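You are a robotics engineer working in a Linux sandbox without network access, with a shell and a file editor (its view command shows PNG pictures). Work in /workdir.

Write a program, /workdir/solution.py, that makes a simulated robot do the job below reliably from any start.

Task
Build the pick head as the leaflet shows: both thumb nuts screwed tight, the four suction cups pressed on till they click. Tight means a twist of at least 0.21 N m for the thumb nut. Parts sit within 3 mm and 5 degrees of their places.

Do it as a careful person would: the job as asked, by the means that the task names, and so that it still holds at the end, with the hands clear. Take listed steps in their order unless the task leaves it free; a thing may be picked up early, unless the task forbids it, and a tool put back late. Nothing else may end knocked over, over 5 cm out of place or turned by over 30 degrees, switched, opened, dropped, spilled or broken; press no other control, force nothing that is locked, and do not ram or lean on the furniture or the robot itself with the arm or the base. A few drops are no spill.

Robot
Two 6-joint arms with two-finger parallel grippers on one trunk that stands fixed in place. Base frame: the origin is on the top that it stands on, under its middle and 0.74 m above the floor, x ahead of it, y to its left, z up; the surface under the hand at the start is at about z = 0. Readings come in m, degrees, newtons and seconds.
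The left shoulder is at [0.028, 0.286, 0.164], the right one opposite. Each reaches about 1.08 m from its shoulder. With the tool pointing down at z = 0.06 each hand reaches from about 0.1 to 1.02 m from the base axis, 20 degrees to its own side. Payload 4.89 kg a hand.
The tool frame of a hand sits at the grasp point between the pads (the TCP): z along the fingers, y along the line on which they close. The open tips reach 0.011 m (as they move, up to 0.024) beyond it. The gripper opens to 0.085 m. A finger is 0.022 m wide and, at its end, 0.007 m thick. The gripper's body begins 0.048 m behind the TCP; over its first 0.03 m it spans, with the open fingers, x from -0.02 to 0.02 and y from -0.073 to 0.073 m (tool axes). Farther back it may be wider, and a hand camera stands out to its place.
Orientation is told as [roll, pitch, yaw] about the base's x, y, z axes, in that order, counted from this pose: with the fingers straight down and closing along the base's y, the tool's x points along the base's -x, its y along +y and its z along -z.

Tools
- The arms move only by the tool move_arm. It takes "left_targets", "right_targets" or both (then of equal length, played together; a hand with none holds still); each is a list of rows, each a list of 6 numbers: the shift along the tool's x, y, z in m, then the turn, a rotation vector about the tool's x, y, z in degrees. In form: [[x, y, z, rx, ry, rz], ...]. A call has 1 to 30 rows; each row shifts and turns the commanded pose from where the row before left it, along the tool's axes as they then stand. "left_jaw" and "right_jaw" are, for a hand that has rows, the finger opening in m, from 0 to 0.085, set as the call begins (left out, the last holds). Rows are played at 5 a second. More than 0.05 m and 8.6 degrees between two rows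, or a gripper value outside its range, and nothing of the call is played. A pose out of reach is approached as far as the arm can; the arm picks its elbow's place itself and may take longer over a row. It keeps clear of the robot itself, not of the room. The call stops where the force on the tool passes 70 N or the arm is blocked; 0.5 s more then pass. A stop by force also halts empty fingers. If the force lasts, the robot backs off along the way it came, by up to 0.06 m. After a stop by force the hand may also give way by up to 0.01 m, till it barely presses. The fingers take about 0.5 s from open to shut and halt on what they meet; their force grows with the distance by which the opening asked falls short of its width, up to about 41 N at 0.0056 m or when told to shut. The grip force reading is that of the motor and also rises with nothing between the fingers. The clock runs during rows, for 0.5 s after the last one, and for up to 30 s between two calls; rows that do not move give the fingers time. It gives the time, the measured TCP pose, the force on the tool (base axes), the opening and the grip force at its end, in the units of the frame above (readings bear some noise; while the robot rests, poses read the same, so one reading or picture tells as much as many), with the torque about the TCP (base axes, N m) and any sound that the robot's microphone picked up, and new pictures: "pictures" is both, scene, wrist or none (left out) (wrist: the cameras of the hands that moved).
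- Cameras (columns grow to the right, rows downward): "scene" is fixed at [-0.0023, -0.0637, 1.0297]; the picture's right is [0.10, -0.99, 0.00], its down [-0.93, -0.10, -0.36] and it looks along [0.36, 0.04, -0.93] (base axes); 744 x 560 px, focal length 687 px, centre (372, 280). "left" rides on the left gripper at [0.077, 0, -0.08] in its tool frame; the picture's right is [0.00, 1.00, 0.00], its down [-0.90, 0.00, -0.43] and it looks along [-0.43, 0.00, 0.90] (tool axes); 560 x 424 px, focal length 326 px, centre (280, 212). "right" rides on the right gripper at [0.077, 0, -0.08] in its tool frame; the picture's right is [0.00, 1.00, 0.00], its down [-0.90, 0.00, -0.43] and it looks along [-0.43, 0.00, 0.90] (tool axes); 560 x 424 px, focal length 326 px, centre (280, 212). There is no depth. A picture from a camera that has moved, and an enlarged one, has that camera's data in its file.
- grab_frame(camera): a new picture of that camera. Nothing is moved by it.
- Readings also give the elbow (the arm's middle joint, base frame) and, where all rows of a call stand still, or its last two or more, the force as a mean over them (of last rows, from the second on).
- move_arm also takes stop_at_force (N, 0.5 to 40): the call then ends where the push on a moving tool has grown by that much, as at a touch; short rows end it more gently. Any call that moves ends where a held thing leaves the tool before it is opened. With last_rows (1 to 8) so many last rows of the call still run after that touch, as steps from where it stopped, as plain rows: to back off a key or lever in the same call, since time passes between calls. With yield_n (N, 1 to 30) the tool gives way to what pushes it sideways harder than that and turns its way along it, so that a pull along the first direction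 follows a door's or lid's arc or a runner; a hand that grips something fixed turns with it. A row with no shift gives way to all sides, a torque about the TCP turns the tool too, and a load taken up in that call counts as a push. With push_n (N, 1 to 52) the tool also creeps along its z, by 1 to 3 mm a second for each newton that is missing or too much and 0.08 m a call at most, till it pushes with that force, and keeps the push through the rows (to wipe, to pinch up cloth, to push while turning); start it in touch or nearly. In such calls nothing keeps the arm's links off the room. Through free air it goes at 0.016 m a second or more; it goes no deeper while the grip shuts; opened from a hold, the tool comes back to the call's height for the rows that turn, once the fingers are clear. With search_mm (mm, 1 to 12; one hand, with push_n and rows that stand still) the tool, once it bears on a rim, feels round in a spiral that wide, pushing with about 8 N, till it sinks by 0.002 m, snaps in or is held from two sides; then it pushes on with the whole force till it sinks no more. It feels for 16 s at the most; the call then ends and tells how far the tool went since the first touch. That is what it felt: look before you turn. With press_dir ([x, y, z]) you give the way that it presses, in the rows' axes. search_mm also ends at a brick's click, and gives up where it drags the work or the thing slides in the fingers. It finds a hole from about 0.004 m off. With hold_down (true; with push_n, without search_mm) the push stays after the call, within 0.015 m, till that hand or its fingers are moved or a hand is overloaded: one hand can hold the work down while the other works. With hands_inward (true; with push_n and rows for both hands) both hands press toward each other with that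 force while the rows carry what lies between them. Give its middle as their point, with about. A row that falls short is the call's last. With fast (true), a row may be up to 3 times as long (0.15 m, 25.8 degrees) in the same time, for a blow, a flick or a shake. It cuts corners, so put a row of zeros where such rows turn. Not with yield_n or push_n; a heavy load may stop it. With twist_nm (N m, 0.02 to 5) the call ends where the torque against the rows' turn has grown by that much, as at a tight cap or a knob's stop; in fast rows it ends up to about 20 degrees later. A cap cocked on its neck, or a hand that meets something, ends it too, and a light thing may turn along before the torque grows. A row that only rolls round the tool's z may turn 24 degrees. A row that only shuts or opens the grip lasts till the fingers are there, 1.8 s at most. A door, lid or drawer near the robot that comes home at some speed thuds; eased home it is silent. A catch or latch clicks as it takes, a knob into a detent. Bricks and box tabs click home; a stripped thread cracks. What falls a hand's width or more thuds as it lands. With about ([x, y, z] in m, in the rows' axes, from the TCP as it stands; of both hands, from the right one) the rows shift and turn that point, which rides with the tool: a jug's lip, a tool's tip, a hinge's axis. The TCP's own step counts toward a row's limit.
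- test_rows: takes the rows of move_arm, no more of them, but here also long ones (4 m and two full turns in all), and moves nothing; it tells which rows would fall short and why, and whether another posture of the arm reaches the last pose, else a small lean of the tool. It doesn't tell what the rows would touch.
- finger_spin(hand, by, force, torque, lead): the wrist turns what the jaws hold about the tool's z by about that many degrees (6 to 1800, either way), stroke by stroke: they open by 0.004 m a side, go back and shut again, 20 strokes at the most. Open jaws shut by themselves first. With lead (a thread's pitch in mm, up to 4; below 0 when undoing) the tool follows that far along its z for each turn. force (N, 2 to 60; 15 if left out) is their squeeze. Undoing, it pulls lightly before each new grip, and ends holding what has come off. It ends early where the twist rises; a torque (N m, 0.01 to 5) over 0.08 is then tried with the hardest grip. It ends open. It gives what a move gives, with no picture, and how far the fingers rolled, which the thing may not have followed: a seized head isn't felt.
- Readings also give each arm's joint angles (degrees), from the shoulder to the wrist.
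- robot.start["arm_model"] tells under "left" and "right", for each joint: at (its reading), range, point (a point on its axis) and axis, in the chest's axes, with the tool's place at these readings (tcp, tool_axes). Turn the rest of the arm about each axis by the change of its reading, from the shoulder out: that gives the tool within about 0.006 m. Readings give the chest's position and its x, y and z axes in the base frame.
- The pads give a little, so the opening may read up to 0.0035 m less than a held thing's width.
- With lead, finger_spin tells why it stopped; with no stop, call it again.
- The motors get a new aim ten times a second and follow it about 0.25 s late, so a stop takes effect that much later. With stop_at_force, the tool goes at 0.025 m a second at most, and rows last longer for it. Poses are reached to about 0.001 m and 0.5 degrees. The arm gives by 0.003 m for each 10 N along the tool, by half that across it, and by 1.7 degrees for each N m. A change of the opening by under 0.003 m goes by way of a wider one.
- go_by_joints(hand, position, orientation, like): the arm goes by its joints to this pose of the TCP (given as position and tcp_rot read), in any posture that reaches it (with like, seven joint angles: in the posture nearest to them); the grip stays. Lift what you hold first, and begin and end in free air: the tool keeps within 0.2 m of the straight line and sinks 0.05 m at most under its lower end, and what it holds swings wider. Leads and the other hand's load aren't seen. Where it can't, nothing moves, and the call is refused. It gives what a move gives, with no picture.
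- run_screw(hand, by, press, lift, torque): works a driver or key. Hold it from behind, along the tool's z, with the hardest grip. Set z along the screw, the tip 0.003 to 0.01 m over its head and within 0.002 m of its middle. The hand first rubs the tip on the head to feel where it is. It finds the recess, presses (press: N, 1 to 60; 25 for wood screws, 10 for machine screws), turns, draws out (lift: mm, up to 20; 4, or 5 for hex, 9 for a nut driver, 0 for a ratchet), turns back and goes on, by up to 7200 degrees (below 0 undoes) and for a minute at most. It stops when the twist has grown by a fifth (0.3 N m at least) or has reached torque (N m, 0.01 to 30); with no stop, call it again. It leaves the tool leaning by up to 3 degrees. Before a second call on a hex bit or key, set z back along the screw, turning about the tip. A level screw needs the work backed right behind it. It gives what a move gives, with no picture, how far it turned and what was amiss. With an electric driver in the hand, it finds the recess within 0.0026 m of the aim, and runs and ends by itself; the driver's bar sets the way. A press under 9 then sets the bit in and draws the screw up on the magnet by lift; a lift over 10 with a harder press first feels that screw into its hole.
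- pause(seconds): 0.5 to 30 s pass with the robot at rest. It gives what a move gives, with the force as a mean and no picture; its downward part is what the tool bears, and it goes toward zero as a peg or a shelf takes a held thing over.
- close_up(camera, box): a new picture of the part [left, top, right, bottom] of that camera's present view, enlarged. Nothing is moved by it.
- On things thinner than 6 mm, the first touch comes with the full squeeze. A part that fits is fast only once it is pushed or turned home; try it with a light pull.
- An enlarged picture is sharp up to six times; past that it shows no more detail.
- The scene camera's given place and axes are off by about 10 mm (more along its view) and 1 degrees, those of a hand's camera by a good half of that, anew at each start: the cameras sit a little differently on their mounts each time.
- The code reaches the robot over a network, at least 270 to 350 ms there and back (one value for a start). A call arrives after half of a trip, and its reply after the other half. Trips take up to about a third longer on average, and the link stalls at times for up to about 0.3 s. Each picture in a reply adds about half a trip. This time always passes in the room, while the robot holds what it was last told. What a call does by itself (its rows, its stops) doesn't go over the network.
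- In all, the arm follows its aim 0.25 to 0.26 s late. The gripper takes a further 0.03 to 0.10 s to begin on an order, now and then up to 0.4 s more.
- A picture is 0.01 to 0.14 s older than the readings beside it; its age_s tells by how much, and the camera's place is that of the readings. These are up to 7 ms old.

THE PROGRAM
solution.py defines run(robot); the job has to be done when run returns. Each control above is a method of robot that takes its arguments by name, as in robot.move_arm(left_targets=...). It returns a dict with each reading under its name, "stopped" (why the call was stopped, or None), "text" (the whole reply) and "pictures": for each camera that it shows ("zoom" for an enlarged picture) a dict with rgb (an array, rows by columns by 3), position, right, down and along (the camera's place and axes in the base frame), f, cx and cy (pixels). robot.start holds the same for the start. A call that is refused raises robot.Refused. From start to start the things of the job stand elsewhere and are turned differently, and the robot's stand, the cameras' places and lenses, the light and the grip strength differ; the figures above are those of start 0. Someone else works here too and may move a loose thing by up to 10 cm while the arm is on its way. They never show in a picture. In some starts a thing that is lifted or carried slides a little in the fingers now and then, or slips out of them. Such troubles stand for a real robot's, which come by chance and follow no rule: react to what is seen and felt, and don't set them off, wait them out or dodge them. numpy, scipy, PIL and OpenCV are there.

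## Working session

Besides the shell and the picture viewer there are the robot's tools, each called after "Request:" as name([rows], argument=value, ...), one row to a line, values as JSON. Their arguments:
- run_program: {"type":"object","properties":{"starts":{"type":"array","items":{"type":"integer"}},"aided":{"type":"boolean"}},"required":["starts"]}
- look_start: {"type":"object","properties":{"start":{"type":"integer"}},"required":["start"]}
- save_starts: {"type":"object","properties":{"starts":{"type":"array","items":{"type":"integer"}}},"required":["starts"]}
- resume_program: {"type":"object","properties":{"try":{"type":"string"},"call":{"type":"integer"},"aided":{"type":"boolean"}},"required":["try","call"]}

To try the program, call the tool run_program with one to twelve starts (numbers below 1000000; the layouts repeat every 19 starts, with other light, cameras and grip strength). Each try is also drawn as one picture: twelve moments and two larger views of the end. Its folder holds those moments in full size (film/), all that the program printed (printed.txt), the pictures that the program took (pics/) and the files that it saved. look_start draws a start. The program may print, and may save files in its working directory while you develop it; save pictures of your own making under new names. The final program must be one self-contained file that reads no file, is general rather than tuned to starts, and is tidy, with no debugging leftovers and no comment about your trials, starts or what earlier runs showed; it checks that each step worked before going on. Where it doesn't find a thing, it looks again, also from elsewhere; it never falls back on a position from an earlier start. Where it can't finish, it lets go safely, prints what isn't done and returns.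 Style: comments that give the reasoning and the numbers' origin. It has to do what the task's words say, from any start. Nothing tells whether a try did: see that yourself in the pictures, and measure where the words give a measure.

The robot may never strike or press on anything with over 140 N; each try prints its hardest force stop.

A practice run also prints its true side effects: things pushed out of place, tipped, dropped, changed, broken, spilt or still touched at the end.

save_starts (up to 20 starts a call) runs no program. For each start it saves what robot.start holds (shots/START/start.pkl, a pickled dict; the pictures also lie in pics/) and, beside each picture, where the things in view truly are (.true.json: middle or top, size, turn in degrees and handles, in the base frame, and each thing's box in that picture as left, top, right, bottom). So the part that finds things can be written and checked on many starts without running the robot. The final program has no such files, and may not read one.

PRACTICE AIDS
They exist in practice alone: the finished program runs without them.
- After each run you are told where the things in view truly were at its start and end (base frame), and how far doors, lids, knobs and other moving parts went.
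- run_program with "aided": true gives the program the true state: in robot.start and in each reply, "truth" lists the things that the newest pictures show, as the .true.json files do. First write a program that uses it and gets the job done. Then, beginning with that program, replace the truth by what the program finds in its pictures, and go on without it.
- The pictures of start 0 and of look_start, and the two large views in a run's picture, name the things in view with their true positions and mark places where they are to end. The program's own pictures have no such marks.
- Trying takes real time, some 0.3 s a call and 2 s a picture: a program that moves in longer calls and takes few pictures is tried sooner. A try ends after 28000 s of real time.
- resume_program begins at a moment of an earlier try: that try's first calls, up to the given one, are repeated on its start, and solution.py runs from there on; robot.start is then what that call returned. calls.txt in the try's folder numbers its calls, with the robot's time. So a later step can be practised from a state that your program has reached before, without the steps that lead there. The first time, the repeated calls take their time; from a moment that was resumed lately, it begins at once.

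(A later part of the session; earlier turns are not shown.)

```bash
cd /workdir && cat src/40_view.py
```

```text
# ------------------------------------------------------------------ pictures

def sample(image, pixels, outside=0):
    """The image's values at the nearest pixels."""
    column, row = np.moveaxis(np.rint(pixels).astype(int), -1, 0)
    within = (column >= 0) & (column < image.shape[1]) & (row >= 0) & (row < image.shape[0])
    return np.where(within, image[row * within, column * within], outside)


def edge_field(rgb):
    """Edges as complex numbers: the phase is twice the direction across the edge, so light-to-dark
    and dark-to-light are alike; the size nears 1 once the contrast is well above the grain,
    whose energy is 1 to 2."""
    image = rgb.astype(np.float32)
    dx, dy = (cv2.Sobel(image, -1, *order, scale=1 / 8) for order in ((1, 0), (0, 1)))
    xx, yy, xy = (cv2.transform(a * b, np.ones((1, 3))) for a, b in ((dx, dx), (dy, dy), (dx, dy)))
    return (xx - yy + 2j * xy) / (xx + yy + 8)


def blurred(image, sigma):
    if np.iscomplexobj(image):
        return blurred(image.real, sigma) + 1j * blurred(image.imag, sigma)
    return cv2.GaussianBlur(image, (0, 0), sigma)


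def disc(width):
    return cv2.getStructuringElement(cv2.MORPH_ELLIPSE, (width, width))


def edge_phase(pixels):
    """What edge_field holds, conjugated, on an edge through these pairs of pixels."""
    along = unit(pixels[..., 1, :] - pixels[..., 0, :])
    return -(along[..., 0] - 1j * along[..., 1]) ** 2


@dataclass(eq=False)
class View:
    """A hand camera's picture. Its place follows from the tool's pose and the hand's calibration."""
    hand: "Hand"
    tool: np.ndarray
    rgb: np.ndarray
    focal: float
    centre: np.ndarray
    robot: np.ndarray  # the robot's spheres when the picture was taken

    @property
    def camera(self):
        return self.tool @ self.hand.mount

    @property
    def eye(self):
        return self.camera[:3, 3]

    def project(self, points):
        camera = self.camera
        seen = (points - camera[:3, 3]) @ camera[:3, :3]
        return seen[..., :2] * (self.focal / np.maximum(seen[..., 2:], 0.01)) + self.centre

    def grain(self, point):
        """The size of a pixel at that point."""
        return (point - self.eye) @ self.camera[:3, 2] / self.focal

    def clear(self):
        """The pixels that the robot doesn't cover, with room for an uncalibrated camera."""
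        height, width = self.rgb.shape[:2]
        column, row = np.meshgrid(np.linspace(0, width, 70), np.linspace(0, height, 53))
        rays = unit(np.dstack([column - self.centre[0], row - self.centre[1], self.focal + 0 * row]))
        centres = (self.robot[:, :3] - self.eye) @ self.camera[:3, :3]
        # The arm's joints have square rims beyond their spheres, and are as blue as the bench.
        radii = self.robot[:, 3] + np.where((self.robot[:, 3] > 0.041) & (self.robot[:, 2] > 0.12), 0.02, 0.005)
        tangent = (centres ** 2).sum(1) - radii ** 2
        covered = (rays @ centres[tangent > 0].T > np.sqrt(tangent[tangent > 0])).any(-1)
        return cv2.resize(covered.astype(np.float32), (width, height)) < 0.3

    def shows(self, points):
        return sample(self.clear, self.project(points), False)

    def tint(self):
        """Log of blue over red, less the bench's own. Shadows and exposure cancel in this ratio."""
        return blueness(self.rgb) - self.hand.bench_tint

    def around(self, point, radius, grain):
        """The cut-out round a point, shrunk where its pixels are finer than the grain."""
        size = np.array(self.rgb.shape[1::-1])
        middle, reach = self.project(point), radius / self.grain(point)
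        low = np.clip(middle - reach, 0, size - 16).astype(int)
        high = np.clip(middle + reach, low + 16, size).astype(int)
        scale = min(1.0, self.grain(point) / grain)
        rgb, clear = (cv2.resize(image[low[1]:high[1], low[0]:high[0]], None, fx=scale, fy=scale,
                                 interpolation=cv2.INTER_AREA) for image in (self.rgb, self.clear.view(np.uint8)))
        cut = replace(self, rgb=rgb, focal=self.focal * scale, centre=(self.centre - low + 0.5) * scale - 0.5)
        cut.clear = clear > 0
        return cut

    def cover(self, things, margin, decks=False):
        """For each pixel, the height of the thing (or just its deck) that it shows; NaN where it shows none."""
        image = np.full(self.rgb.shape[:2], np.nan, np.float32)
        solids = [solid[len(solid) // 2 * decks:] for thing in things
                  for solid in thing.corners(margin)[:1 if decks else None]]
        for solid in sorted(solids, key=lambda corners: corners[:, 2].max()):
            if self.grain(solid).min() > 0:
                outline = cv2.convexHull(np.rint(self.project(solid)).astype(np.int32))
                cv2.fillConvexPoly(image, outline, float(solid[:, 2].max()))
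        return image

    def marks(self, thing, others=()):
        """The thing's edge marks, in its own frame, that neither the robot nor the others hide."""
        marks = thing.shape.edges(thing.local(self.eye))
        points = carry(thing.pose, marks[:, 0])
        shown = self.shows(points)
        middle = thing.middle
        for other in others:
            if math.dist(other.middle, middle) < other.shape.radius + thing.shape.radius + 0.03:
                rays = points[:, None] + unit(self.eye - points)[:, None] * np.geomspace(0.002, 0.1, 28)[:, None]
                shown &= other.distance(rays).min(1) > -0.2 * MM
        return marks[shown]


def blueness(rgb):
    logs = np.log(rgb[..., ::2] + np.float32(4))
    return logs[..., 1] - logs[..., 0]


# ------------------------------------------------------- fitting shapes to edges

def spread(shift, degrees, axes=np.eye(3)):
    """How firmly a fit is tied to its first pose: the inverse covariance for these deviations."""
    deviation = np.r_[np.broadcast_to(shift, 3), np.radians(np.broadcast_to(degrees, 3))] + 1e-6
    both = np.kron(np.eye(2), axes)
    return both @ np.diag(deviation ** -2.0) @ both.T


STANDING = spread((0.01, 0.01, 0), (0, 0, 10))
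MOUNTING = spread(0.007, 0.7)  # the data sheet's tolerance for a hand camera
SURE, FAINT = 0.5, 0.35  # the likeness from which a shape counts as found, and as present where expected


class Match:
    """Where one picture shows a thing's edges: the strongest edge near each projected mark."""

    def __init__(self, view, thing, marks, reach):
        pixels = view.project(carry(thing.pose, marks))
        along = unit(pixels[:, 1] - pixels[:, 0])
        across = along[:, ::-1] * [1, -1]
        steps = np.arange(-reach - 1, reach + 1.1, 0.5)
        comb = pixels[:, :1] + steps[:, None] * across[:, None]
        colours = sum(cv2.remap(view.rgb, (comb + k * along[:, None]).astype(np.float32), None, cv2.INTER_CUBIC,
                                borderMode=cv2.BORDER_REPLICATE) / 3 for k in (-1, 0, 1))
        slope = np.linalg.norm(colours[:, 2:] - colours[:, :-2], axis=2)
        before, here, after, steps = slope[:, :-2], slope[:, 1:-1], slope[:, 2:], steps[2:-2]
        merit = np.sqrt(here) * ((here >= before) & (here > after)) * np.exp(-(steps / reach) ** 2)
        best = np.arange(len(marks)), merit.argmax(1)
        before, here, after = before[best], here[best], after[best]
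        offset = steps[best[1]] + np.clip((before - after) / np.minimum(before - 2 * here + after, -1e-6), -1, 1) / 4
        self.view, self.points, self.across, self.reach = view, marks[:, 0], across, reach
        self.found = pixels[:, 0] + offset[:, None] * across
        self.weight = (merit[best] > 0) * here ** 2 / (here ** 2 + 8 ** 2)  # grain gives slopes of about 3

    def equations(self, pose):
        """Each mark's miss in pixels and weight, and its change with a step of the thing and of the mount."""
        view, points = self.view, carry(pose, self.points)
        camera, pixels = view.camera, view.project(points)
        miss = ((self.found - pixels) * self.across).sum(1)
        inward = -((pixels - view.centre) * self.across).sum(1) / view.focal
        pull = np.c_[self.across, inward] @ camera[:3, :3].T / view.grain(points)[:, None]
        by_thing = np.c_[pull, np.cross(points - pose[:3, 3], pull)]
        by_mount = -np.c_[pull @ view.tool[:3, :3], np.cross(points - camera[:3, 3], pull) @ view.tool[:3, :3]]
        return miss, self.weight, by_thing, by_mount


def solve(thing, matches, start, tie, hands=()):
    """Moves the thing, and these hands' camera mounts, to suit the matches (robust Gauss-Newton)."""
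    for slack in (4, 2, 1, 1):
        normal = linalg.block_diag(tie, *[MOUNTING] * len(hands))
        wish = normal @ np.concatenate([difference(start, thing.pose), *(difference(CAMERA, h.mount) for h in hands)])
        for match in matches:
            miss, weight, by_thing, by_mount = match.equations(thing.pose)
            slopes = np.hstack([by_thing, *(by_mount * (hand is match.view.hand) for hand in hands)])
            weight = weight / (1 + (miss / (slack * match.reach / 4)) ** 2)
            normal, wish = normal + slopes.T * weight @ slopes, wish + slopes.T @ (weight * miss)
        steps = np.linalg.solve(normal, wish).reshape(-1, 6)
        thing.pose = nudged(thing.pose, steps[0])
        for hand, step in zip(hands, steps[1:]):
            hand.mount = nudged(hand.mount, step)


def fit(thing, views, tie, others=(), grains=(1.0, 1.0, 0.5, 0.5, 0.25)):
    """A copy of the thing, drawn onto the edges in the views from coarse to fine (grains in mm a pixel)."""
    fitted = Thing(thing.shape, thing.pose)
    for grain in grains:
        cuts = [view.around(fitted.middle, 1.3 * thing.shape.radius + 0.008, grain * MM) for view in views]
        marks = [(cut, cut.marks(fitted, others)) for cut in cuts]
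        matches = [Match(cut, fitted, shown, 3 if grain >= 1 else 2) for cut, shown in marks if len(shown)]
        solve(fitted, matches, thing.pose, tie)
    return fitted


def likeness(thing, views, others=()):
    """How well the views show the thing's edges: about 0 on bare bench or clutter, 1 at the very best."""
    total = count = 0
    for view in views:
        cut = view.around(thing.middle, 1.3 * thing.shape.radius, 0.35 * MM)
        pixels = cut.project(carry(thing.pose, cut.marks(thing, others)))
        total += (sample(edge_field(cut.rgb), pixels[:, 0]) * edge_phase(pixels)).real.sum()
        count += len(pixels)
    return total / max(count, 30)


class EdgeMap:
    """Tells for every place in an edge field at once how well some marks fit there."""

    def __init__(self, field, border):
        self.size = field.shape
        self.padded = [fft.next_fast_len(length + math.ceil(border)) for length in field.shape]
        self.spectrum = fft.fft2(blurred(field.astype(np.complex64), 1.0), self.padded)

    def scores(self, pixels):
        stamp = np.zeros(self.padded, np.complex64)
        at = -np.rint(pixels[:, 0, ::-1]).astype(int) % self.padded
        np.add.at(stamp, tuple(at.T), edge_phase(pixels) / len(pixels))
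        return fft.ifft2(self.spectrum * fft.fft2(stamp)).real[:self.size[0], :self.size[1]]


def find_flat(shape, views, area, floor=0.0):
    """The best place for a level shape in the area (x from, x to, y from, y to), by its top face's edges.

    The views are mapped onto that face's plane, where the edges have one size and only slide and turn.
    """
    cell, top = 0.0025, shape.marks[0, 0, 2]
    marks = shape.marks[np.isclose(shape.marks[:, 0, 2], top)]
    x, y = np.meshgrid(np.arange(*area[:2], cell), np.arange(*area[2:], cell))
    plane = np.dstack([x, y, floor + top + 0 * x])
    field, count = 0, 0
    for view in views:
        pixels = view.project(plane).astype(np.float32)
        shown = sample(view.clear, pixels, False)
        flat = cv2.remap(view.rgb, pixels, None, cv2.INTER_LINEAR, borderMode=cv2.BORDER_REPLICATE)
        field, count = field + edge_field(flat) * shown, count + shown
    edges, options = EdgeMap(field / np.maximum(count, 1), shape.radius / cell), []
    for yaw in range(0, 180, 3):  # all these shapes look the same after half a turn
        scores = edges.scores((marks @ turn(UP, yaw).T)[..., :2] / cell)
        options.append((scores.max(), yaw, scores.argmax()))
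    _, yaw, at = max(options)
    return Thing(shape, frame(turn(UP, yaw), (x.flat[at], y.flat[at], floor)))


def posed(shape, middle, rotation):
    return Thing(shape, frame(rotation, middle - rotation[:, 2] * shape.height / 2))


def resting(shape, spot, yaw, tilt):
    """A part that is tilted so far, with its middle over the spot and its lowest point level with it."""
    depth = -(shape.corners() @ turn(Y, tilt)[2]).min() + shape.height / 2 * math.cos(math.radians(tilt))
    return posed(shape, spot + depth * UP, turn(UP, yaw) @ turn(Y, tilt))


def shifts(reach, axes=np.eye(3)):
    """Shifts in steps of 2 mm, up to the reach along each of the axes."""
    return grid(*(span(length, 0.002) for length in reach)) @ axes.T


class Finder:
    """Searches the views for a part, within a radius of a place."""

    def __init__(self, views, place, radius, others):
        self.views, self.others = views, others
        self.cuts = [view.around(place, radius, 1.1 * MM) for view in views]
        self.maps = [EdgeMap(edge_field(cut.rgb) * cut.clear, radius / 2 / cut.grain(place)) for cut in self.cuts]

    def slid(self, guess, moves):
        """The guess, shifted by that one of the moves which suits the edges best; with its score."""
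        scores, middle = np.zeros(len(moves)), guess.middle
        for cut, edges in zip(self.cuts, self.maps):
            marks = cut.project(carry(guess.pose, guess.shape.edges(guess.local(cut.eye)))) - cut.project(middle)
            scores += sample(edges.scores(marks), cut.project(middle + moves))
        return scores.max(), Thing(guess.shape, shifted(guess.pose, moves[scores.argmax()]))

    def leaders(self, guesses, moves, count):
        """The best few of the slid guesses that differ from each other."""
        chosen = []
        for _, thing in sorted((self.slid(guess, moves) for guess in guesses), key=first, reverse=True):
            if len(chosen) < count and all(angle(thing.axis, other.axis) > 15
                                           or math.dist(thing.middle, other.middle) > 0.005 for other in chosen):
                chosen.append(thing)
        return chosen

    def among(self, guesses, moves, tie, count=2):
        """The best fit that these guesses lead to, with its likeness."""
        fits = [fit(start, self.views, tie, self.others) for start in self.leaders(guesses, moves, count)]
        return likeliest(fits, self.views, self.others)

    def anyhow(self, shape, spots):
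        """Tries every way that a turned part may rest at about these spots, from coarse to fine."""
        step, guesses = math.degrees(0.007 / shape.radius), []  # its ends move by 7 mm
        for tilt in 90 + span(90, 90 / round(90 / step)):
            for yaw in np.linspace(0, 360, round(360 * math.sin(math.radians(tilt)) / step) or 1, endpoint=False):
                guesses += [resting(shape, spot, yaw, tilt) for spot in spots]
        guesses, moves = self.leaders(guesses, shifts((0.028, 0.028, 0.006)), 14), shifts((0.004,) * 3)
        for tilt in (step / 2, step / 4):
            nods = [np.eye(3), *(turn(turn(UP, yaw) @ X, tilt) for yaw in range(0, 360, 60))]
            guesses = [self.leaders([posed(shape, guess.middle, guess.pose[:3, :3] @ nod) for nod in nods], moves, 1)[0]
                       for guess in guesses]
        return self.among(guesses, moves, spread(0.005, 8), 6)


def likeliest(things, views, others):
    return max(((likeness(thing, views, others), thing) for thing in things), key=first)


def confirm(thing, views, others):
    """Tells whether the views show a resting thing about where it is thought to be; if so, corrects its pose."""
    fitted = fit(thing, views, STANDING, others)
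    # Less proof is needed for a thing being just where it was than for its having moved.
    if likeness(fitted, views, others) < (FAINT if math.dist(fitted.middle, thing.middle) < 0.0015 else SURE):
        return False
    thing.pose = fitted.pose
    return True
```

```bash
cd /workdir && cat src/70_survey.py src/50_bench.py
```

```text
# ------------------------------------------------------------------ the survey

FAR, NEAR = 0.42, 0.21  # viewing distances: with the fingers above the leaflets, and for exact work
KINDS = ((BUSH, NUT), (CUP,), (STEM,))  # the small parts by colour: brass, blue, steel
SMALL = sum(KINDS, ())
TRAYS = (RACK, BOARD, BODY)  # parts may lie on these


def signs(view, shapes, known):
    """How much each pixel suggests one of these parts (0 to 1), or NaN where it can't tell."""
    trays = [thing for thing in known if thing.shape in TRAYS]
    parts = [thing for thing in known if thing.shape in SMALL]
    body = [thing for thing in known if thing.shape is BODY]  # its fittings and studs have the parts' colours
    heights = view.cover(body, 0.003)
    hidden = (~view.clear | ~np.isnan(view.cover(parts, 0.003)) | (heights > BODY.deck + MM)
              | (heights > 0) & np.isnan(view.cover(body, 0, decks=True)))
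    logs = np.log(view.rgb + np.float32(4))
    if CUP in shapes:
        sign = view.tint() > 0.3
    elif STEM not in shapes:
        sign = logs[..., 1] - logs[..., 2] > 0.35  # brass: green well above blue
    else:
        # A stem mirrors its surroundings. On the bench it is a little greyer than that and slim ...
        width = round(0.013 / (view.eye[2] / view.focal)) * 2 + 1
        sign = (-view.tint() / 0.25).clip(0, 1)
        bulk = cv2.morphologyEx(np.uint8(sign > 0.5), cv2.MORPH_OPEN, disc(width))
        sign[(cv2.dilate(bulk, disc(9)) > 0) | ~np.isnan(view.cover(known, 0.003))] = np.nan
        # ... and on top of a larger thing it is darker or lighter than that.
        for tray in trays:
            top = ~np.isnan(view.cover([tray], -0.003, decks=True)) & ~hidden
            if top.any():
                sign[top] = (abs(logs[top, 1] - np.median(logs[top, 1])) / 0.7).clip(0, 0.6)
    return np.where(hidden, np.float32(np.nan), sign)


def hunches(views, shapes, known, area):
    """How strongly the views agree on signs of such a part, and where; the likeliest first."""
    cell = 0.003
    places = np.stack(np.meshgrid(np.arange(*area[:2], cell), np.arange(*area[2:], cell),
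                                  np.array([8, 18, 28, 40, 52, 64]) * MM), -1).astype(np.float32)
    votes, count = np.zeros((2, *places.shape[:-1]), np.float32)
    for view in views:
        sign = sample(signs(view, shapes, known), view.project(places), np.nan)
        votes += np.nan_to_num(sign)
        count += ~np.isnan(sign)
    votes = ndimage.gaussian_filter(votes / (count + 0.5) * (count > 1), (1.2, 1.2, 0))
    for thing in known:
        if thing.shape in TRAYS:
            votes[thing.distance(places - 0.005 * UP) < -0.001] = 0
    peaks = (votes == ndimage.maximum_filter(votes, (7, 7, 11))) & (votes > (0.3 if STEM in shapes else 0.45))
    return sorted(zip(votes[peaks], places[peaks].astype(float)), key=first, reverse=True)


def best_views(views, point, count):
    """The sharpest few views of a point, from different directions."""
    chosen = []
    for view in sorted((view for view in views if view.shows(point)), key=lambda view: math.dist(view.eye, point)):
        if all(angle(view.eye - point, other.eye - point) > 10 for other in chosen):
            chosen.append(view)
    return chosen[:count]


class Lookout:
    """Finds things with the hand cameras and keeps the bench's record true."""

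    def __init__(self, hands, bench):
        self.hands, self.bench = hands, bench

    def survey(self):
        bench, matches = self.bench, []
        bench.body = self.find_body()
        self.calibrate(FAR, matches)
        views = [match.view for match in matches]
        bench.ground.carve(views, bench.things())
        views += self.sweep(self.area(), views)
        self.calibrate(NEAR, matches)
        for shape in (RACK, BOARD):
            tray = find_flat(shape, views, self.area())
            if confirm(tray, best_views(views, tray.middle, 5), bench.things()):
                bench.fixtures.append(tray)
        self.spot_plate(views, self.area())
        bench.fixtures += [Thing(REST, shifted(plate.pose, -REST.height * UP))
                           for plate in bench.loose if plate.pose[2, 3] > REST.height / 2]
        bench.ground.carve(views, bench.things())
        self.spot_parts(views, self.area())

    def area(self):
        """Where the job's things may be: in front of the robot, on both sides of the body."""
        y = self.bench.body.middle[1]
        return 0.0, 0.6, y - 0.47, y + 0.47

    def sight_body(self, view, x, y, reach):
        """The body as this one view shows it, which may come from an uncalibrated camera; or None."""
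        body = find_flat(BODY, [view], (x - reach, x + reach, y - reach, y + reach))
        body = fit(body, [view], spread(0.01, (1, 1, 5)))
        if body.pose[1, 0] < 0:
            body.pose = body.pose @ frame(turn(UP, 180))
        return body if likeness(body, [view]) > SURE else None

    def find_body(self):
        for x, y in itertools.product((0.3, 0.4, 0.2), (-0.1, -0.35, 0.15, 0.4)):
            with contextlib.suppress(Setback):
                if seen := self.sight_body(look_at(self.hands, np.array([x, y, 0]), FAR, slant=0), x, y, 0.35):
                    heading = unit(seen.pose[:3, 0] * [1, 1, 0])
                    return Thing(BODY, frame(np.c_[heading, np.cross(UP, heading), UP], seen.middle * [1, 1, 0]))
        raise GiveUp("the body is nowhere to be seen")

    def calibrate(self, distance, matches):
        """Learns where each camera sits on its hand from two more views of the body; adds to the matches.

        Turning the hand tells a shifted camera from a shifted body; near and far views together
        tell a shifted camera from a turned one.
        """
        body = self.bench.body
        for hand in sorted(self.hands, key=lambda hand: hand.is_parked):
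            wanted, tried = len(matches) + 2, []
            for _ in range(5):
                with contextlib.suppress(Setback):
                    tried.append(view := look_at([hand], body.middle, distance, unlike=tried))
                    if seen := self.sight_body(view, *body.middle[:2], 0.15):
                        matches.append(Match(view, seen, view.marks(seen, [seen]), 2))
                if len(matches) == wanted:
                    break
            else:
                raise GiveUp(f"the {hand.name} camera can't be calibrated")
        for _ in range(2):
            solve(body, matches, body.pose, STANDING, self.hands)
            matches[:] = [Match(match.view, body, match.view.marks(body, [body]), 2) for match in matches]

    def sweep(self, area, views=(), slant=0):
        """Yields new views until each spot in the area has been seen twice, or can't be seen."""
        x, y = np.meshgrid(np.arange(*area[:2], 0.02), np.arange(*area[2:], 0.02))
        spots, views = np.dstack([x, y, 0 * x]), list(views)
        wanted = np.full(x.shape, 2.0)
        for foot, radius in [(hand.linkage.base, 0.1) for hand in self.hands] + [((0, 0), 0.08)]:
            wanted[np.hypot(x - foot[0], y - foot[1]) < radius] = 0
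        for view in views:
            wanted -= view.shows(spots) & (view.grain(spots) < 1.5 * MM)
        while (ndimage.uniform_filter(wanted.clip(0, 1), 3) > 0.6).any():
            at = min(self.hands, key=lambda hand: hand.is_parked).pose[:3, 3]
            urge = (ndimage.gaussian_filter(wanted.clip(0), 4, mode="constant") * (wanted > 0)
                    / (0.2 + np.hypot(x - at[0], y - at[1]) ** 2))
            target = spots[np.unravel_index(urge.argmax(), x.shape)]
            wanted -= np.linalg.norm(spots - target, axis=-1) < 0.05
            tried = [view for view in views if math.dist(view.eye[:2], target[:2]) < 0.08]
            with contextlib.suppress(Setback):
                views.append(look_at(self.hands, target, FAR, slant, tried))
                wanted -= views[-1].shows(spots) & (views[-1].grain(spots) < 1.5 * MM)
                self.bench.ground.carve(views[-1:], self.bench.things())
                yield views[-1]

    def spot_plate(self, views, area):
        """Finds the plate if it is missing: on its rest, on the bench, or, if it fell, askew on something."""
        bench, options = self.bench, []
        for floor in (REST.height, 0, RACK.deck, STEP_OF[PLATE].home, 0.072) if bench.missing([PLATE]) else ():
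            plate = find_flat(PLATE, views, area, floor)
            near = best_views(views, plate.middle, 5)
            options.append(likeliest([fit(plate, near, tie, bench.things()) for tie in (STANDING, spread(0.01, 5))],
                                     near, bench.things()))
            if options[-1][0] > 0.8:
                break
        like, plate = max(options, key=first, default=(0, None))
        if like > SURE:
            bench.record(plate)

    def spot_parts(self, views, area):
        """Finds the missing small parts: first those that stand upright, then the odd ones from close by."""
        bench, doubts = self.bench, []

        def wanted(place, shapes):
            explained = any(part.distance(place) < 0.008 for part in bench.loose)
            return [] if explained else bench.missing(shapes)

        for shapes in filter(bench.missing, KINDS):
            for vote, place in hunches(views, shapes, bench.things(), area)[:14]:
                if not wanted(place, shapes):
                    continue
                finder = Finder(best_views(views, place, 4), place, 0.07, bench.things())
                like, part = max((finder.among([Thing(shape, frame(place=np.r_[place[:2], floor]))],
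                                               shifts((0.012, 0.012, 0)), STANDING)
                                  for shape in bench.missing(shapes) for floor in bench.floors(shape, place)), key=first)
                if like > SURE:
                    bench.record(part)
                else:
                    doubts.append((vote + like, place, shapes))
        doubts.sort(key=first, reverse=True)
        for shapes in KINDS:
            for place in [place for _, place, kind in doubts if kind is shapes][:5]:
                if wanted(place, shapes):
                    with contextlib.suppress(OutOfReach):
                        self.examine(place, bench.missing(shapes))
        bench.ground.carve(views, bench.things())

    def examine(self, place, shapes, likely=()):
        """Looks closely, from two sides, for one of these parts there: in a likely pose, or lying anyhow."""
        views, zooms, known = [], [], self.bench.things()
        for _ in range(2):
            views.append(look_at(self.hands, place, NEAR, slant=30, unlike=views))
            zooms.append(views[-1].hand.zoom(views[-1], place, max(0.06, shapes[0].radius)))
        # A part rests on the bench or, near another thing, anywhere up to that thing's top.
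        top = max([0, *(thing.corners()[..., 2].max() for thing in known if thing.distance(place) < 0.02)])
        spots = [np.r_[place[:2], z] for z in np.arange(0, top + 0.006, 0.012) if -0.06 < z - place[2] < 0.015]
        finder = Finder(zooms, place, 0.07, known)
        options = [finder.anyhow(shape, spots) for shape in shapes if shape in SMALL]
        for part in likely:
            like, seen = likeliest([fit(part, zooms, spread(0.002, 2), known)], zooms, known)
            options.append((like + SURE - FAINT, seen))
        like, part = max(options, key=first)
        if like > SURE:
            self.bench.record(part)
        self.bench.ground.carve(views, self.bench.things())

    def review(self, place):
        """After a setback: looks round that place, forgets the parts that are gone and finds missing ones."""
        bench, views = self.bench, []
        place = np.r_[place[:2], 0.02]
        area = (place[0] - 0.2, place[0] + 0.2, place[1] - 0.2, place[1] + 0.2)
        for _ in range(3):
            with contextlib.suppress(OutOfReach):
                views.append(look_at(self.hands, place, 0.3, unlike=views))
        if bench.body.distance(place) < 0.1 and not self.track_body(views):
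            self.refind_body()
        bench.loose = [part for part in bench.loose
                       if part.distance(place) > 0.05 or confirm(part, views, bench.things(but=part))]
        if views:
            self.spot_plate(views, area)
            self.spot_parts(views, area)

    def search_all(self, slant):
        views = list(self.sweep(self.area(), slant=slant))
        self.spot_plate(views, self.area())
        self.spot_parts(views, self.area())

    def track_body(self, views, others=()):
        """The body isn't fastened, so its pose is refreshed whenever it is in sight; tells if it was."""
        return confirm(self.bench.body, views, [*self.bench.things(), *others])

    def refind_body(self):
        """Finds the body after it was moved, keeping which of its ends is which."""
        body, views = self.bench.body, []
        hands = [hand for hand in self.hands if hand.load] or self.hands
        x, y, _ = body.middle
        for ahead in (0, 0.1, -0.1, 0):  # a held plate covers the middle of each view
            with contextlib.suppress(OutOfReach):
                views.append(look_at(hands, body.middle + ahead * X, 0.36, unlike=views))
                seen = find_flat(BODY, views, (x - 0.25, x + 0.25, y - 0.25, y + 0.25))
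                if len(views) > 1 and confirm(seen, views, [seen]):
                    body.pose = seen.pose @ frame(turn(UP, 180 * (seen.pose[:3, 0] @ body.pose[:3, 0] < 0)))
                    return
        raise Setback("the body isn't to be seen")
# ------------------------------------------------------------------ the bench

class Ground:
    """A height map of whatever stands about besides the known things: leaflets, walls, others' work.

    It starts out full and is carved away: a point is free if some view saw bare bench behind it.
    """

    CELL, CORNER, SIZE = 0.004, np.array([-0.12, -1.0]), (230, 475)
    # The second last level lies just above the leaflets; the last one stands for walls.
    LEVELS = np.array([6, 12, 20, 30, 42, 56, 75, 100, 130, 165, 200, 240, 280, 9999]) * MM

    def __init__(self, shoulders):
        self.points = np.moveaxis(np.indices(self.SIZE), 0, -1) * self.CELL + self.CORNER
        x, y = np.moveaxis(self.points, -1, 0)
        self.height = np.where((x < 0.6) & (abs(y) < 0.5), *self.LEVELS[-2:])  # no wall comes nearer the robot
        # The robot hides its own feet, and nothing tall can stand where its shoulders swing.
        for radius, height in ((0.22, self.LEVELS[6]), (0.1, 0)):
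            for shoulder in shoulders:
                self.height[np.hypot(x - shoulder[0], y - shoulder[1]) < radius] = height
        self.height[np.hypot(x, y) < 0.075] = 0
        self.measure()

    def carve(self, views, known):
        for view in views:
            bare = cv2.morphologyEx(np.uint8(abs(view.tint()) < 0.15), cv2.MORPH_OPEN, np.ones((3, 3)))
            cover = view.cover(known, 0.002)  # a known thing hides only what is lower than itself
            floor = np.where(view.clear, np.where(np.isnan(cover), np.where(bare, 0, np.inf), cover), np.inf)
            for level in self.LEVELS[:-1]:
                cells = np.nonzero(self.height > level)
                points = np.c_[self.points[cells], np.full(len(cells[0]), level)]
                free = sample(floor, view.project(points), np.inf) <= level
                self.height[cells[0][free], cells[1][free]] = level
        self.erase(known)

    def erase(self, known):
        own = np.zeros(self.SIZE, np.uint8)
        for thing in known:
            for solid in thing.corners(0.005):
                cells = np.rint((solid[:, :2] - self.CORNER) / self.CELL).astype(np.int32)
                cv2.fillConvexPoly(own, cv2.convexHull(cells[:, ::-1].copy()), 1)
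        self.height[own > 0] = 0
        self.measure()

    def measure(self):
        """For each level, how far aside the nearest cell lies that is higher."""
        # Views from the front can't carve the air before a leaflet's face. The leaflets lean back by
        # 28 degrees and all else is low, so short of the walls a slope of 20 degrees bounds the heights.
        row = np.arange(self.SIZE[0])[:, None]
        behind = (row - np.maximum.accumulate(row * (self.height <= self.LEVELS[0]))) * self.CELL
        bound = np.maximum(behind / math.tan(math.radians(20)), self.LEVELS[6])
        height = np.where(self.height < self.LEVELS[-1], np.minimum(self.height, bound), self.height)
        cells = [cv2.distanceTransform(np.uint8(height <= level), cv2.DIST_L2, 5) for level in self.LEVELS[:-1]]
        self.aside = (np.clip(cells, 0.5, 100) - 0.5) * self.CELL
        # A wall may run along either side, also behind the shoulders, where the elbows swing and no camera
        # sees. It is taken to stand where the bare bench ends, less 15 mm for the elbow's coarse model.
        bare = self.points[0, (self.height <= self.LEVELS[0]).sum(0) > 8, 1]
        self.sides = bare.min() + 0.015, bare.max() - 0.015

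    def aside_of(self, points):
        i, j = np.clip(np.rint((points[:, :2] - self.CORNER) / self.CELL).astype(int), 0, np.subtract(self.SIZE, 1)).T
        return self.aside[:, i, j]

    def distance(self, points):
        above = np.maximum(points[:, 2] - self.LEVELS[1:, None], 0)
        return np.min([np.sqrt((self.aside_of(points) ** 2 + above ** 2).min(0)), points[:, 2],
                       points[:, 1] - self.sides[0], self.sides[1] - points[:, 1]], axis=0)


class Bench:
    """All that is known about the workplace."""

    def __init__(self, shoulders):
        self.ground = Ground(shoulders)
        self.body = None
        self.fixtures = []  # rack, peg board and plate rest
        self.loose = []  # the job's parts that lie about
        self.fitted = []  # the parts on the body, posed in its frame

    def assembly(self):
        if self.body is None:
            return []
        return [self.body, *(Thing(part.shape, self.body.pose @ part.pose) for part in self.fitted)]

    def things(self, but=None):
        return [thing for thing in self.assembly() + self.fixtures + self.loose if thing is not but]

    def free_seats(self, step):
        """The step's places that are still empty, as poses in the body's frame."""
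        taken = [part.pose[0, 3] for part in self.fitted if part.shape is step.shape]
        return [frame(place=(x * MM, 0, step.home)) for x in step.places if x * MM not in taken]

    def record(self, part):
        """Notes a part that was just seen: as fitted if it sits in a free seat, else as loose."""
        for seat in self.free_seats(STEP_OF[part.shape]):
            off = self.body.local(part.pose[:3, 3]) - seat[:3, 3]
            # A little tighter than the task's 3 mm and 5 degrees; no part can sit too deep.
            if math.hypot(*off[:2]) < 0.0025 and -0.005 < off[2] < 0.002 and angle(part.axis, UP) < 4:
                self.fitted.append(Thing(part.shape, seat))
                return
        if part.shape is not STEM or self.body.distance(part.middle) > 0:  # else it was a stud, which looks alike
            self.loose.append(part)

    def is_on_body(self, part):
        x, y, z = abs(self.body.local(part.middle))
        return x < 0.115 and y < 0.025 and z > BODY.deck - 0.01

    def missing(self, shapes):
        """Those kinds of which not all parts are accounted for."""
        known = [part.shape for part in self.loose + self.fitted]
        return [shape for shape in shapes if known.count(shape) < len(STEP_OF[shape].places)]

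    def floors(self, shape, place):
        """The heights at which an upright part may stand near there: on the bench, or on or sunk in a tray."""
        heights = {0.0}
        for tray in [self.body, *self.fixtures]:
            if tray.distance(np.r_[place[:2], tray.shape.deck / 2]) < 0.02:
                heights |= {tray.shape.deck, max(tray.shape.deck - shape.shoulder, 0)}
        return sorted(heights)

    def room(self, spots):
        """How far the nearest thing is from each of these spots on the bench."""
        return np.min([self.ground.aside_of(spots)[0], *(thing.distance(spots) for thing in self.things())], axis=0)

    def gap(self, spheres, but=None):
        """The least gap between (each of a stack of) sets of spheres and all that is on the bench; exact if small."""
        centres, radii = spheres[..., :3].reshape(-1, 3), spheres[..., 3].ravel()
        gaps = self.ground.distance(centres) - radii
        low = np.flatnonzero(centres[:, 2] - radii < 0.115)  # no known thing is over 0.09 m high
        x, y, reach = centres[low, 0], centres[low, 1], radii[low] + 0.02
        for thing in self.things(but):
            middle = thing.middle
            near = low[np.maximum(abs(x - middle[0]), abs(y - middle[1])) < reach + thing.shape.radius]
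            if len(near):
                gaps[near] = np.minimum(gaps[near], thing.distance(centres[near]) - radii[near])
        return gaps.reshape(spheres.shape[:-1]).min(-1)
```

```bash
cd /workdir && cat src/90_job.py src/80_plan.py
```

```text
# -------------------------------------------------------------------- the job

TIGHT = 0.32  # N m: half as much again as the task's 0.21, as the torque reading is noisy by 0.03
PITCH = 1.25  # mm: the studs are M8
NUT_DOWN = 0.057  # a tight nut's bottom lies on the keeper plate
PUSH = 12  # newtons: twice what a cup takes to click
PATIENCE = 10  # setbacks that one step of the leaflet may have


class Job:
    def __init__(self, robot):
        readings = dict(robot.start)
        self.robot = robot
        self.bench = Bench([Linkage(name, robot.start).base for name in ("left", "right")])
        self.hands = left, right = [Hand(name, robot, readings, self.bench) for name in ("left", "right")]
        left.other, right.other = right, left
        self.lookout = Lookout(self.hands, self.bench)
        self.hand, self.spot = left, None  # the hand that works, and where
        self.tries = 0  # at fitting the part that it holds

    def build(self):
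        for hand in self.hands:
            hand.move(shifted(hand.aim, 0.09 * UP))  # above all that stands on the bench, which isn't known yet
        for hand in self.hands:
            hand.follow(hand.rows_between(hand.joints, PARKED))
        self.lookout.survey()
        for step in STEPS:
            self.persist(functools.partial(self.bench.free_seats, step), functools.partial(self.advance, step))
            if step.shape is NUT:
                self.persist(self.slack_nuts, self.tighten)

    def persist(self, remaining, attempt):
        """Repeats the attempt while something remains to be done, taking stock after each setback."""
        shaken = False
        for _ in range(len(remaining()) + PATIENCE):
            try:
                if shaken:
                    self.recover()
                    shaken = False
                if remaining():
                    attempt()
                if not remaining():
                    return
            except Setback as why:
                print(f"setback: {why}")
                shaken = True
        raise GiveUp("too many setbacks")

    def recover(self):
        """Gets the hand clear and, if it is empty, looks at what has changed."""
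        hand = self.hand
        if hand.load and not hand.has_grip:
            self.spot, hand.load = hand.held.middle, None
        if hand.load and hand.feel(hand.overhead):  # it is stuck, and pulling harder would lift the body
            self.spot, hand.load = hand.held.middle, None
        if not hand.load:
            hand.let_go()
            self.lookout.review(self.spot)

    def seats(self, step):
        """The poses in which the step's parts are still to be let go."""
        return [self.bench.body.pose @ shifted(seat, step.short * UP) for seat in self.bench.free_seats(step)]

    def resting_places(self, shape):
        return resting_places(self.hands, shape, self.spot, self.seats(STEP_OF[shape]))

    def advance(self, step):
        """Brings one part to its seat or, if no grip serves for that, to a place where one will."""
        if not self.hand.load:
            self.pick(*self.choose(step))
        self.tries += 1
        if self.hand.load.shape is not step.shape or self.tries > 3 or not self.insert(step):
            self.set_down()

    def choose(self, step):
        """The next part to pick up, the poses where it may go, and the stance for picking it up."""
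        bench = self.bench
        for slant in (0, 25, 45):
            if not any(part.shape is step.shape for part in bench.loose):
                self.lookout.search_all(slant)
        # What lies on the body goes first. Upright parts go before the odd ones, which need more room.
        parts = [part for part in bench.loose if bench.is_on_body(part)]
        parts = parts or sorted((part for part in bench.loose if part.shape is step.shape), key=lambda part: (
            angle(part.axis, UP) > 10, math.dist(part.middle, self.hand.pose[:3, 3])))
        if not bench.free_seats(step):
            raise Setback(f"a {step.shape.name} was in place already")
        if not parts:
            raise GiveUp(f"no {step.shape.name} is to be found")
        self.spot, shape = parts[0].middle, parts[0].shape
        for targets in itertools.chain([self.seats(step)] * (shape is step.shape), self.resting_places(shape)):
            for part in parts:
                if part.shape is shape and (stance := plan_pick(self.hands, part, targets)):
                    return part, targets, stance
        raise Setback(f"there is no room to grip a {shape.name}")

    def pick(self, part, targets, stance):
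        bench, name = self.bench, part.shape.name
        hand = self.hand = stance.hand
        self.spot, self.tries = part.middle, 0
        hand.travel(stance.hover, WIDE_OPEN, STILL)
        view = hand.look()
        zoom, others = [hand.zoom(view, part.middle, part.shape.radius + 0.012)], bench.things(but=part)
        if not confirm(part, zoom, others):
            bench.loose.remove(part)
            raise Setback(f"a {name} isn't where it was")
        if part.shape in SMALL:  # from afar, some look much the same either way up
            part.pose = likeliest([part, fit(part.flipped(), zoom, STANDING, others)], zoom, others)[1].pose
        for other in bench.loose:
            if other is not part and other.distance(part.middle) < 0.05:
                confirm(other, [view], bench.things(but=other))
        stance = plan_pick([hand], part, targets)
        if stance is None:
            raise Setback(f"the {name} needs another grip")
        hand.travel(stance.hover, stance.jaw)
        if hand.feel(stance.pose):
            hand.mishaps.append(hand.joints)
            raise Setback(f"the fingers met something above the {name}")
        hand.width = stance.grip.width
        hand.set_jaw(0)
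        if not hand.has_grip:
            hand.mishaps.append(hand.joints)
            raise Setback(f"the fingers didn't get the {name}")
        bench.loose.remove(part)
        # The tool stands a little off its aim, but the pads centre the part and square it to themselves.
        off = np.linalg.inv(hand.pose) @ stance.pose
        off = frame(align(off[:3, 1], Y) @ off[:3, :3], off[:3, 3] * [1, 0, 1])
        hand.load = Thing(part.shape, off @ np.linalg.inv(stance.grip.pose))
        hand.move(hand.overhead)

    def approach(self, targets, on_body=False):
        """Carries the part to above the best of targets(), measures it there and returns the stance, or None."""
        hand, aside = self.hand, np.zeros(3)
        if on_body and hand.load.shape is PLATE:  # from straight above, it would hide the whole body
            aside = self.bench.body.pose[:3, 1] * 0.065 * (-1) ** self.tries
        stance = plan_place(hand, targets())
        for _ in range(4):
            if stance is None:
                break
            self.spot = (stance.pose @ hand.load.pose)[:3, 3]
            hand.travel(shifted(stance.hover, aside), rest=STILL)
            view = hand.look()
            hand.measure_load(view)
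            if on_body and not self.lookout.track_body([view]):
                self.lookout.refind_body()
            stance = plan_place(hand, targets())
            if stance and len(straight(hand.aim, shifted(stance.hover, aside), 0.02)) == 1:
                if aside.any():
                    hand.travel(stance.hover)
                return stance
        return None

    def insert(self, step):
        """Fits the held part; tells whether there was a way to try it."""
        hand, name = self.hand, step.shape.name
        stance = self.approach(functools.partial(self.seats, step), on_body=True)
        if stance is None:
            return False
        depth = step.entry - step.home - step.short
        hand.move(shifted(stance.pose, (depth + 0.005) * UP), rest=1)
        hand.clicked = False

        def is_in():
            if not hand.has_grip:
                raise Setback(f"the {name} has left the fingers")
            return hand.clicked if step.shape is CUP else hand.pose[2, 3] - stance.pose[2, 3] < max(depth / 3, depth - 0.011)

        # A firmer push lets the chamfers guide the part; only if it stands on the rim is the hole felt for.
        hand.feel(stance.pose)
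        if not is_in():
            hand.feel(stance.pose, force=PUSH)
        if not is_in():
            hand.press(PUSH, search_mm=3)
        if not is_in():
            raise Setback(f"the {name} didn't go in")
        part = Thing(step.shape, shifted(stance.pose @ hand.load.pose, -step.short * UP))
        hand.let_go(stance.jaw)
        self.check_seat(part)
        return True

    def sight_on_body(self, part):
        """From above the part: how high it sits on the body, as a fitted copy, or None if it doesn't show."""
        hand = self.hand
        hand.play([], WIDE_OPEN, STILL)
        view, before = hand.look(), self.bench.body.pose
        self.lookout.track_body([view], [part])
        part.pose = self.bench.body.pose @ np.linalg.inv(before) @ part.pose
        zoom, known = [hand.zoom(view, part.middle, part.shape.radius + 0.012)], self.bench.things()
        tie = spread((0.0003, 0.0003, 0.004), 0.5)
        like, seen = likeliest([fit(Thing(part.shape, shifted(part.pose, z * UP)), zoom, tie, known)
                                for z in (0, 0.004, 0.008)], zoom, known)
        return seen if like > FAINT else None

    def check_seat(self, part):
        """Looks whether the part has gone home and notes it; in doubt, from two more sides."""
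        bench = self.bench
        fitted = len(bench.fitted)
        if seen := self.sight_on_body(part):
            bench.record(seen)
        if len(bench.fitted) == fitted:
            bench.loose = [other for other in bench.loose if other is not seen]
            self.lookout.examine(part.middle, [part.shape], [part])
        if len(bench.fitted) == fitted:
            raise Setback(f"the {part.shape.name} doesn't look seated")

    def set_down(self):
        hand, shape = self.hand, self.hand.load.shape
        for targets in self.resting_places(shape):
            if stance := self.approach(targets.copy):
                hand.feel(stance.pose)
                part = hand.held
                hand.let_go(stance.jaw)
                self.lookout.examine(part.middle, [shape], [part])
                return
        raise GiveUp(f"there is no room to set the {shape.name} down")

    def slack_nuts(self):
        return [part for part in self.bench.fitted if part.shape is NUT and part.pose[2, 3] > NUT_DOWN]

    def tighten(self):
        """Screws one nut down until the wrist feels the torque, and looks whether it lies on the plate."""
        nut, body, width = self.slack_nuts()[0], self.bench.body, 2 * NUT.girth
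        # The tips end with the knurl, 4 mm above the nut's bottom, so that they never rub on the plate.
        grip = frame(FINGERS_DOWN, (0, 0, 0.004 + tip_reach(width)))
        grips_, options = spun(NUT, [nut.pose]) @ grip, []
        for hand in self.hands:
            q, able = hand.linkage.inverse(body.pose @ grips_)
            own_gap, _ = hand.gaps(q, WIDE_OPEN)
            cost = hand.effort(q) + hand.wariness(q) + 3 * abs(q[:, 5]) + 500 * max(SELF_GAP - own_gap.min(), 0)
            options += [(cost[i], hand, grips_[i]) for i in np.flatnonzero(able)]
        if not options:
            raise GiveUp("a thumb nut is out of reach")
        _, hand, grip = min(options, key=first)
        self.hand, self.spot = hand, carry(body.pose, nut.middle)
        hand.travel(shifted(body.pose @ grip, HOVER * UP), WIDE_OPEN, STILL)
        if not self.lookout.track_body([hand.look()]):
            raise Setback("the body isn't where it was")
        hand.move(shifted(body.pose @ grip, 0.02 * UP), jaw_for(width, 0.002), rest=1)
        if hand.feel(body.pose @ grip):
            raise Setback("the fingers met something above the nut")
        for _ in range(4):
            reply = hand.heed(self.robot.finger_spin(hand=hand.name, by=1800, lead=PITCH, torque=TIGHT))
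            if reply["stopped"]:
                break
        hand.move(hand.overhead)
        seen = self.sight_on_body(Thing(NUT, body.pose @ frame(place=(nut.pose[0, 3], 0, NUT_DOWN))))
        if "torque asked for" not in str(reply["stopped"]) or seen and seen.pose[2, 3] > NUT_DOWN + 0.003:
            raise Setback("the nut didn't come tight")
        nut.pose[2, 3] = NUT_DOWN

    def finish(self):
        """Lets go of what is still held, where it can't fall, and takes the hands away."""
        hand = self.hand
        if hand.load:
            with contextlib.suppress(GiveUp, Setback):
                self.set_down()
        if hand.load:
            hand.feel(shifted(hand.aim, -hand.held.corners()[..., 2].min() * UP))
        if hand.load or hand.aim[2, 3] < hand.perch - 0.005:
            hand.let_go()
        for hand in self.hands:
            hand.park()

    def undone(self):
        counts = [(f"{step.shape.name} to fit", len(self.bench.free_seats(step))) for step in STEPS]
        return [f"{count} x {what}" for what, count in (*counts, ("nut to tighten", len(self.slack_nuts()))) if count]


def run(robot):
    job = Job(robot)
    for stage in (job.build, job.finish):
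        try:
            stage()
        except (GiveUp, Setback, robot.Refused) as why:
            print(f"stopped: {why}")
    print("not done: " + ", ".join(job.undone()) if job.undone() else "the pick head is built")


# ------------------------------------------------------------- choosing grips
# Flaws and efforts are weighed against each other as seconds of detour that it is worth to avoid them.

HOVER = 0.065  # the hand looks and travels this far above a grip: clear of a standing stem
MOST_LEAN, LEAN_FLAW = 62, 0.15  # degrees from the vertical, and the flaw for each
CLEAR = 0.0012  # the least gap at the fingers: the errors of seeing and of moving together
MARGINS = ((0.0, 12), (0.0015, 4), (0.004, 0))  # room to spare round the fingers, and its flaw


@dataclass
class Grip:
    """A way to hold a part between the pads."""
    pose: np.ndarray  # the tool's, in the part's frame
    width: float
    flaw: float


@dataclass
class Stance:
    """A tool pose that a hand can come down to from above."""
    hand: Hand
    pose: np.ndarray
    jaw: float
    flaw: float
    cost: float  # the flaw and the effort
    grip: Grip = None

    @property
    def hover(self):
        return shifted(self.pose, HOVER * UP)


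def grips_round(point, width, turns):
    """Tool poses round a point of a part, and their flaws: the tips reach past it, and the pads may be aside."""
    depth, aside = grid((10, 7, 5, 3, 2, 1, 0, -1, -2), (0, -2, 2, -4, 4, -6.5, 6.5, -9, 9)).T
    offsets = np.c_[aside * MM, 0 * aside, tip_reach(width) - depth * MM]
    poses = [frame(axes, point - axes @ offset) for axes in np.array(turns) @ FINGERS_DOWN for offset in offsets]
    return np.array(poses), np.tile(abs(aside) + (10 - depth) / 2, len(turns))


def on_pads(poses, width, points, margin):
    x, _, z = np.moveaxis(carry(np.linalg.inv(poses), points), -1, 0)
    return (abs(x) < PAD_HALF_WIDTH + margin) & (z < tip_reach(width) + margin)


@functools.cache
def grips(shape):
    found = []
    for rank, (bottom, top, width) in enumerate(np.array(STEP_OF[shape].bands) * MM):
        band = np.linspace(bottom, top, 25)[:, None] * UP
        poses, flaws = grips_round(band.mean(0), width, [turn(Y, tilt) for tilt in range(-165, 181, 15)])
        share = on_pads(poses, width, band, -MM).mean(1)
        # Where the part is wider than the band, as at the stem's collar, the pads must keep off it.
        wider = [(x * math.sqrt(radius ** 2 - width ** 2 / 4), 0, z) for *_, radius, low, high in shape.solids
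                 if radius > width / 2 + MM for z in (low, high) for x in span(1, 0.25)]
        good = (share * (top - bottom) > 0.003) & ~on_pads(poses, width, np.reshape(wider, (-1, 3)), 0.0015).any(1)
        found += [Grip(poses[i], width, flaws[i] + 15 * (1 - share[i]) + 10 * rank) for i in np.flatnonzero(good)]
    if shape is not PLATE:  # what has rolled against something can still be taken by its ends, if a little askew
        turns = [turn(X, side + nod) @ turn(UP, yaw) for side, nod, yaw in grid((-90, 90), span(10, 10), span(10, 10))]
        poses, flaws = grips_round(shape.height / 2 * UP, shape.height, turns)
        flaws += 10 + 20 * np.hypot(*poses[:, :2, 1].T)
        good = on_pads(poses, shape.height, [0 * UP, shape.height * UP], -0.5 * MM).all(1)
        found += [Grip(poses[i], shape.height, flaws[i]) for i in np.flatnonzero(good)]
    return found


def spun(shape, poses):
    """All poses in which the part looks as it does in these. For a lying one, some have a level y axis."""
    spins = np.array([frame(turn(UP, yaw)) for yaw in range(0, 360, 180 if shape is PLATE else 15)])
    level = []
    for pose in poses:
        x, y, _ = axis = pose[:3, 2]
        if shape is not PLATE and angle(axis, UP) > 3:
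            pose = frame(turn(UP, math.degrees(math.atan2(y, x))) @ turn(Y, angle(axis, UP)), pose[:3, 3])
        level.append(pose @ spins)
    return np.vstack(level)


def lean_flaw(heights, tip):
    """From the third rows of tool poses; infinite if the tool leans too far or digs a pad's corner into the bench."""
    x, _, z, tcp = np.moveaxis(heights, -1, 0)
    lean = np.degrees(np.arccos(np.clip(-z, -1, 1)))
    return np.where((lean < MOST_LEAN) & (tcp + tip * z - PAD_HALF_WIDTH * abs(x) > CLEAR), LEAN_FLAW * lean, np.inf)


def rate_fingers(bench, poses, width, but):
    """For each tool pose: its flaw (infinite if the gripper has no room there) and the opening to come with."""
    lean = lean_flaw(poses[:, 2], tip_reach(width))
    flaw, jaw = np.full((2, len(poses)), np.inf)
    todo = np.flatnonzero(np.isfinite(lean))
    for margin, margin_flaw in MARGINS:
        # The margin widens each sphere but not downward. The second height is for what overhangs the tips.
        for height in (0, 0.015):
            if len(todo):
                spheres = carry_spheres(poses[todo], grip_spheres(width, jaw_for(width, margin)))
                todo = todo[bench.gap(spheres + [0, 0, height + margin, margin], but) > CLEAR]
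        flaw[todo], jaw[todo] = margin_flaw, jaw_for(width, margin)
    return flaw + lean, jaw


def rate_arm(hand, poses, width, flaw):
    """Adds the arm's flaws in coming down to these tool poses; also returns its postures above them."""
    q, able = hand.linkage.inverse(np.array([poses, shifted(poses, HOVER * UP)]))
    flaw = np.where(able.all(0), flaw + hand.wariness(q[0]), np.inf)
    todo = np.flatnonzero(np.isfinite(flaw))
    if len(todo):
        own_gap, hover_gap = hand.gaps(q[1, todo], WIDE_OPEN)
        own_gap = np.minimum(own_gap, hand.linkage.own_gap(q[0, todo], width))
        arm_gap = hand.bench.gap(np.concatenate(hand.linkage.spheres(q[0, todo])[1:], -2))
        flaw[todo] += np.where((own_gap > 0.005) & (hover_gap > 0) & (arm_gap > 0.008),
                               500 * np.maximum(SELF_GAP + 0.005 - own_gap, 0), np.inf)
    return flaw, q[1]


def pick_stances(hands, part, targets):
    """Yields stances for picking the part up with a grip that also serves to put it at one of the targets.

    The most promising grips come first, and it ends when the rest can't be much better.
    """
    bench, options = hands[0].bench, grips(part.shape)
    sources, goals = spun(part.shape, [part.pose]), spun(part.shape, targets)
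    poses, tips = np.array([grip.pose for grip in options]), np.array([tip_reach(grip.width) for grip in options])
    bounds = [grip.flaw for grip in options] + sum(
        lean_flaw(np.unique(ends[:, 2].round(4), axis=0) @ poses, tips[:, None]).min(1) for ends in (sources, goals))
    least = np.inf
    while bounds.min() + 3 < least:
        grip = options[bounds.argmin()]
        # Grips of the same tilt are much alike: for the fingers within 2.4 mm, for the arm within 10 mm.
        apart = abs(poses - grip.pose).max((1, 2))
        bounds[apart < 0.0024] = np.inf
        at_source, jaw = rate_fingers(bench, sources @ grip.pose, grip.width, part)
        if grip.flaw + at_source.min() >= least:
            continue
        picks = [(hand, *rate_arm(hand, sources @ grip.pose, grip.width, at_source)) for hand in hands]
        picks = [pick for pick in picks if np.isfinite(pick[1].min())]
        if not picks:
            bounds[apart < 0.01] = np.inf
            continue
        at_goal, _ = rate_fingers(bench, goals @ grip.pose, grip.width, part)
        for hand, pick_flaw, pick_q in picks:
            place_flaw, place_q = rate_arm(hand, goals @ grip.pose, grip.width, at_goal)
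            flaw = grip.flaw + pick_flaw[:, None] + place_flaw
            cost = flaw + hand.effort(pick_q)[:, None] + travel_time(pick_q[:, None], place_q)
            at = np.unravel_index(cost.argmin(), cost.shape)
            if np.isfinite(cost[at]):
                least = min(least, flaw[at])
                yield Stance(hand, sources[at[0]] @ grip.pose, jaw[at[0]], flaw[at], cost[at], grip)


def plan_pick(hands, part, targets):
    return min(itertools.islice(pick_stances(hands, part, targets), 40), key=lambda stance: stance.cost, default=None)


def plan_place(hand, targets):
    """The best stance for putting the held part at one of the targets; or None."""
    poses = spun(hand.load.shape, targets) @ np.linalg.inv(hand.load.pose)
    flaw, jaw = rate_fingers(hand.bench, poses, hand.width, None)
    flaw, q = rate_arm(hand, poses, hand.width, flaw)
    cost = flaw + hand.effort(q)
    i = cost.argmin()
    return Stance(hand, poses[i], jaw[i], flaw[i], cost[i]) if np.isfinite(cost[i]) else None


def resting_places(hands, shape, near, seats):
    """Yields sets of poses in which to set a part down in the open for a better grip, the best set first."""
    bench = hands[0].bench
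    if shape is PLATE:
        yield from ([shifted(rest.pose, REST.height * UP)] for rest in bench.fixtures if rest.shape is REST)
        return
    # A leaning hand needs a wide berth, also from the robot's own mast and shoulders.
    spots = grid(np.arange(0.2, 0.5, 0.02), span(0.4, 0.02), [0.0])
    room = bench.room(spots) - shape.radius
    cost = np.linalg.norm(spots - near, axis=1) + abs(spots[:, 1]) - 10 * np.minimum(room, 0.06)
    chosen = []
    for i in np.argsort(cost):
        if room[i] > 0.015 and len(chosen) < 4 and all(math.dist(spots[i], other) > 0.09 for other in chosen):
            chosen.append(spots[i])
    if chosen:
        if shape is not STEM:  # its foot is too small to stand it on
            yield [frame(place=spot) for spot in chosen]
        lying = [resting(shape, spot, yaw, STEP_OF[shape].lie) for spot in chosen for yaw in range(0, 360, 60)]
        handy = [part for part in lying if seats and any(pick_stances(hands, part, seats))]
        # Let go 2 mm early, it leaves more room for the pads' corners.
        yield from ([shifted(part.pose, 0.002 * UP) for part in parts] for parts in (handy, lying) if parts)
        if shape is not STEM:
            yield [resting(shape, spot, 0, 180).pose for spot in chosen]
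```

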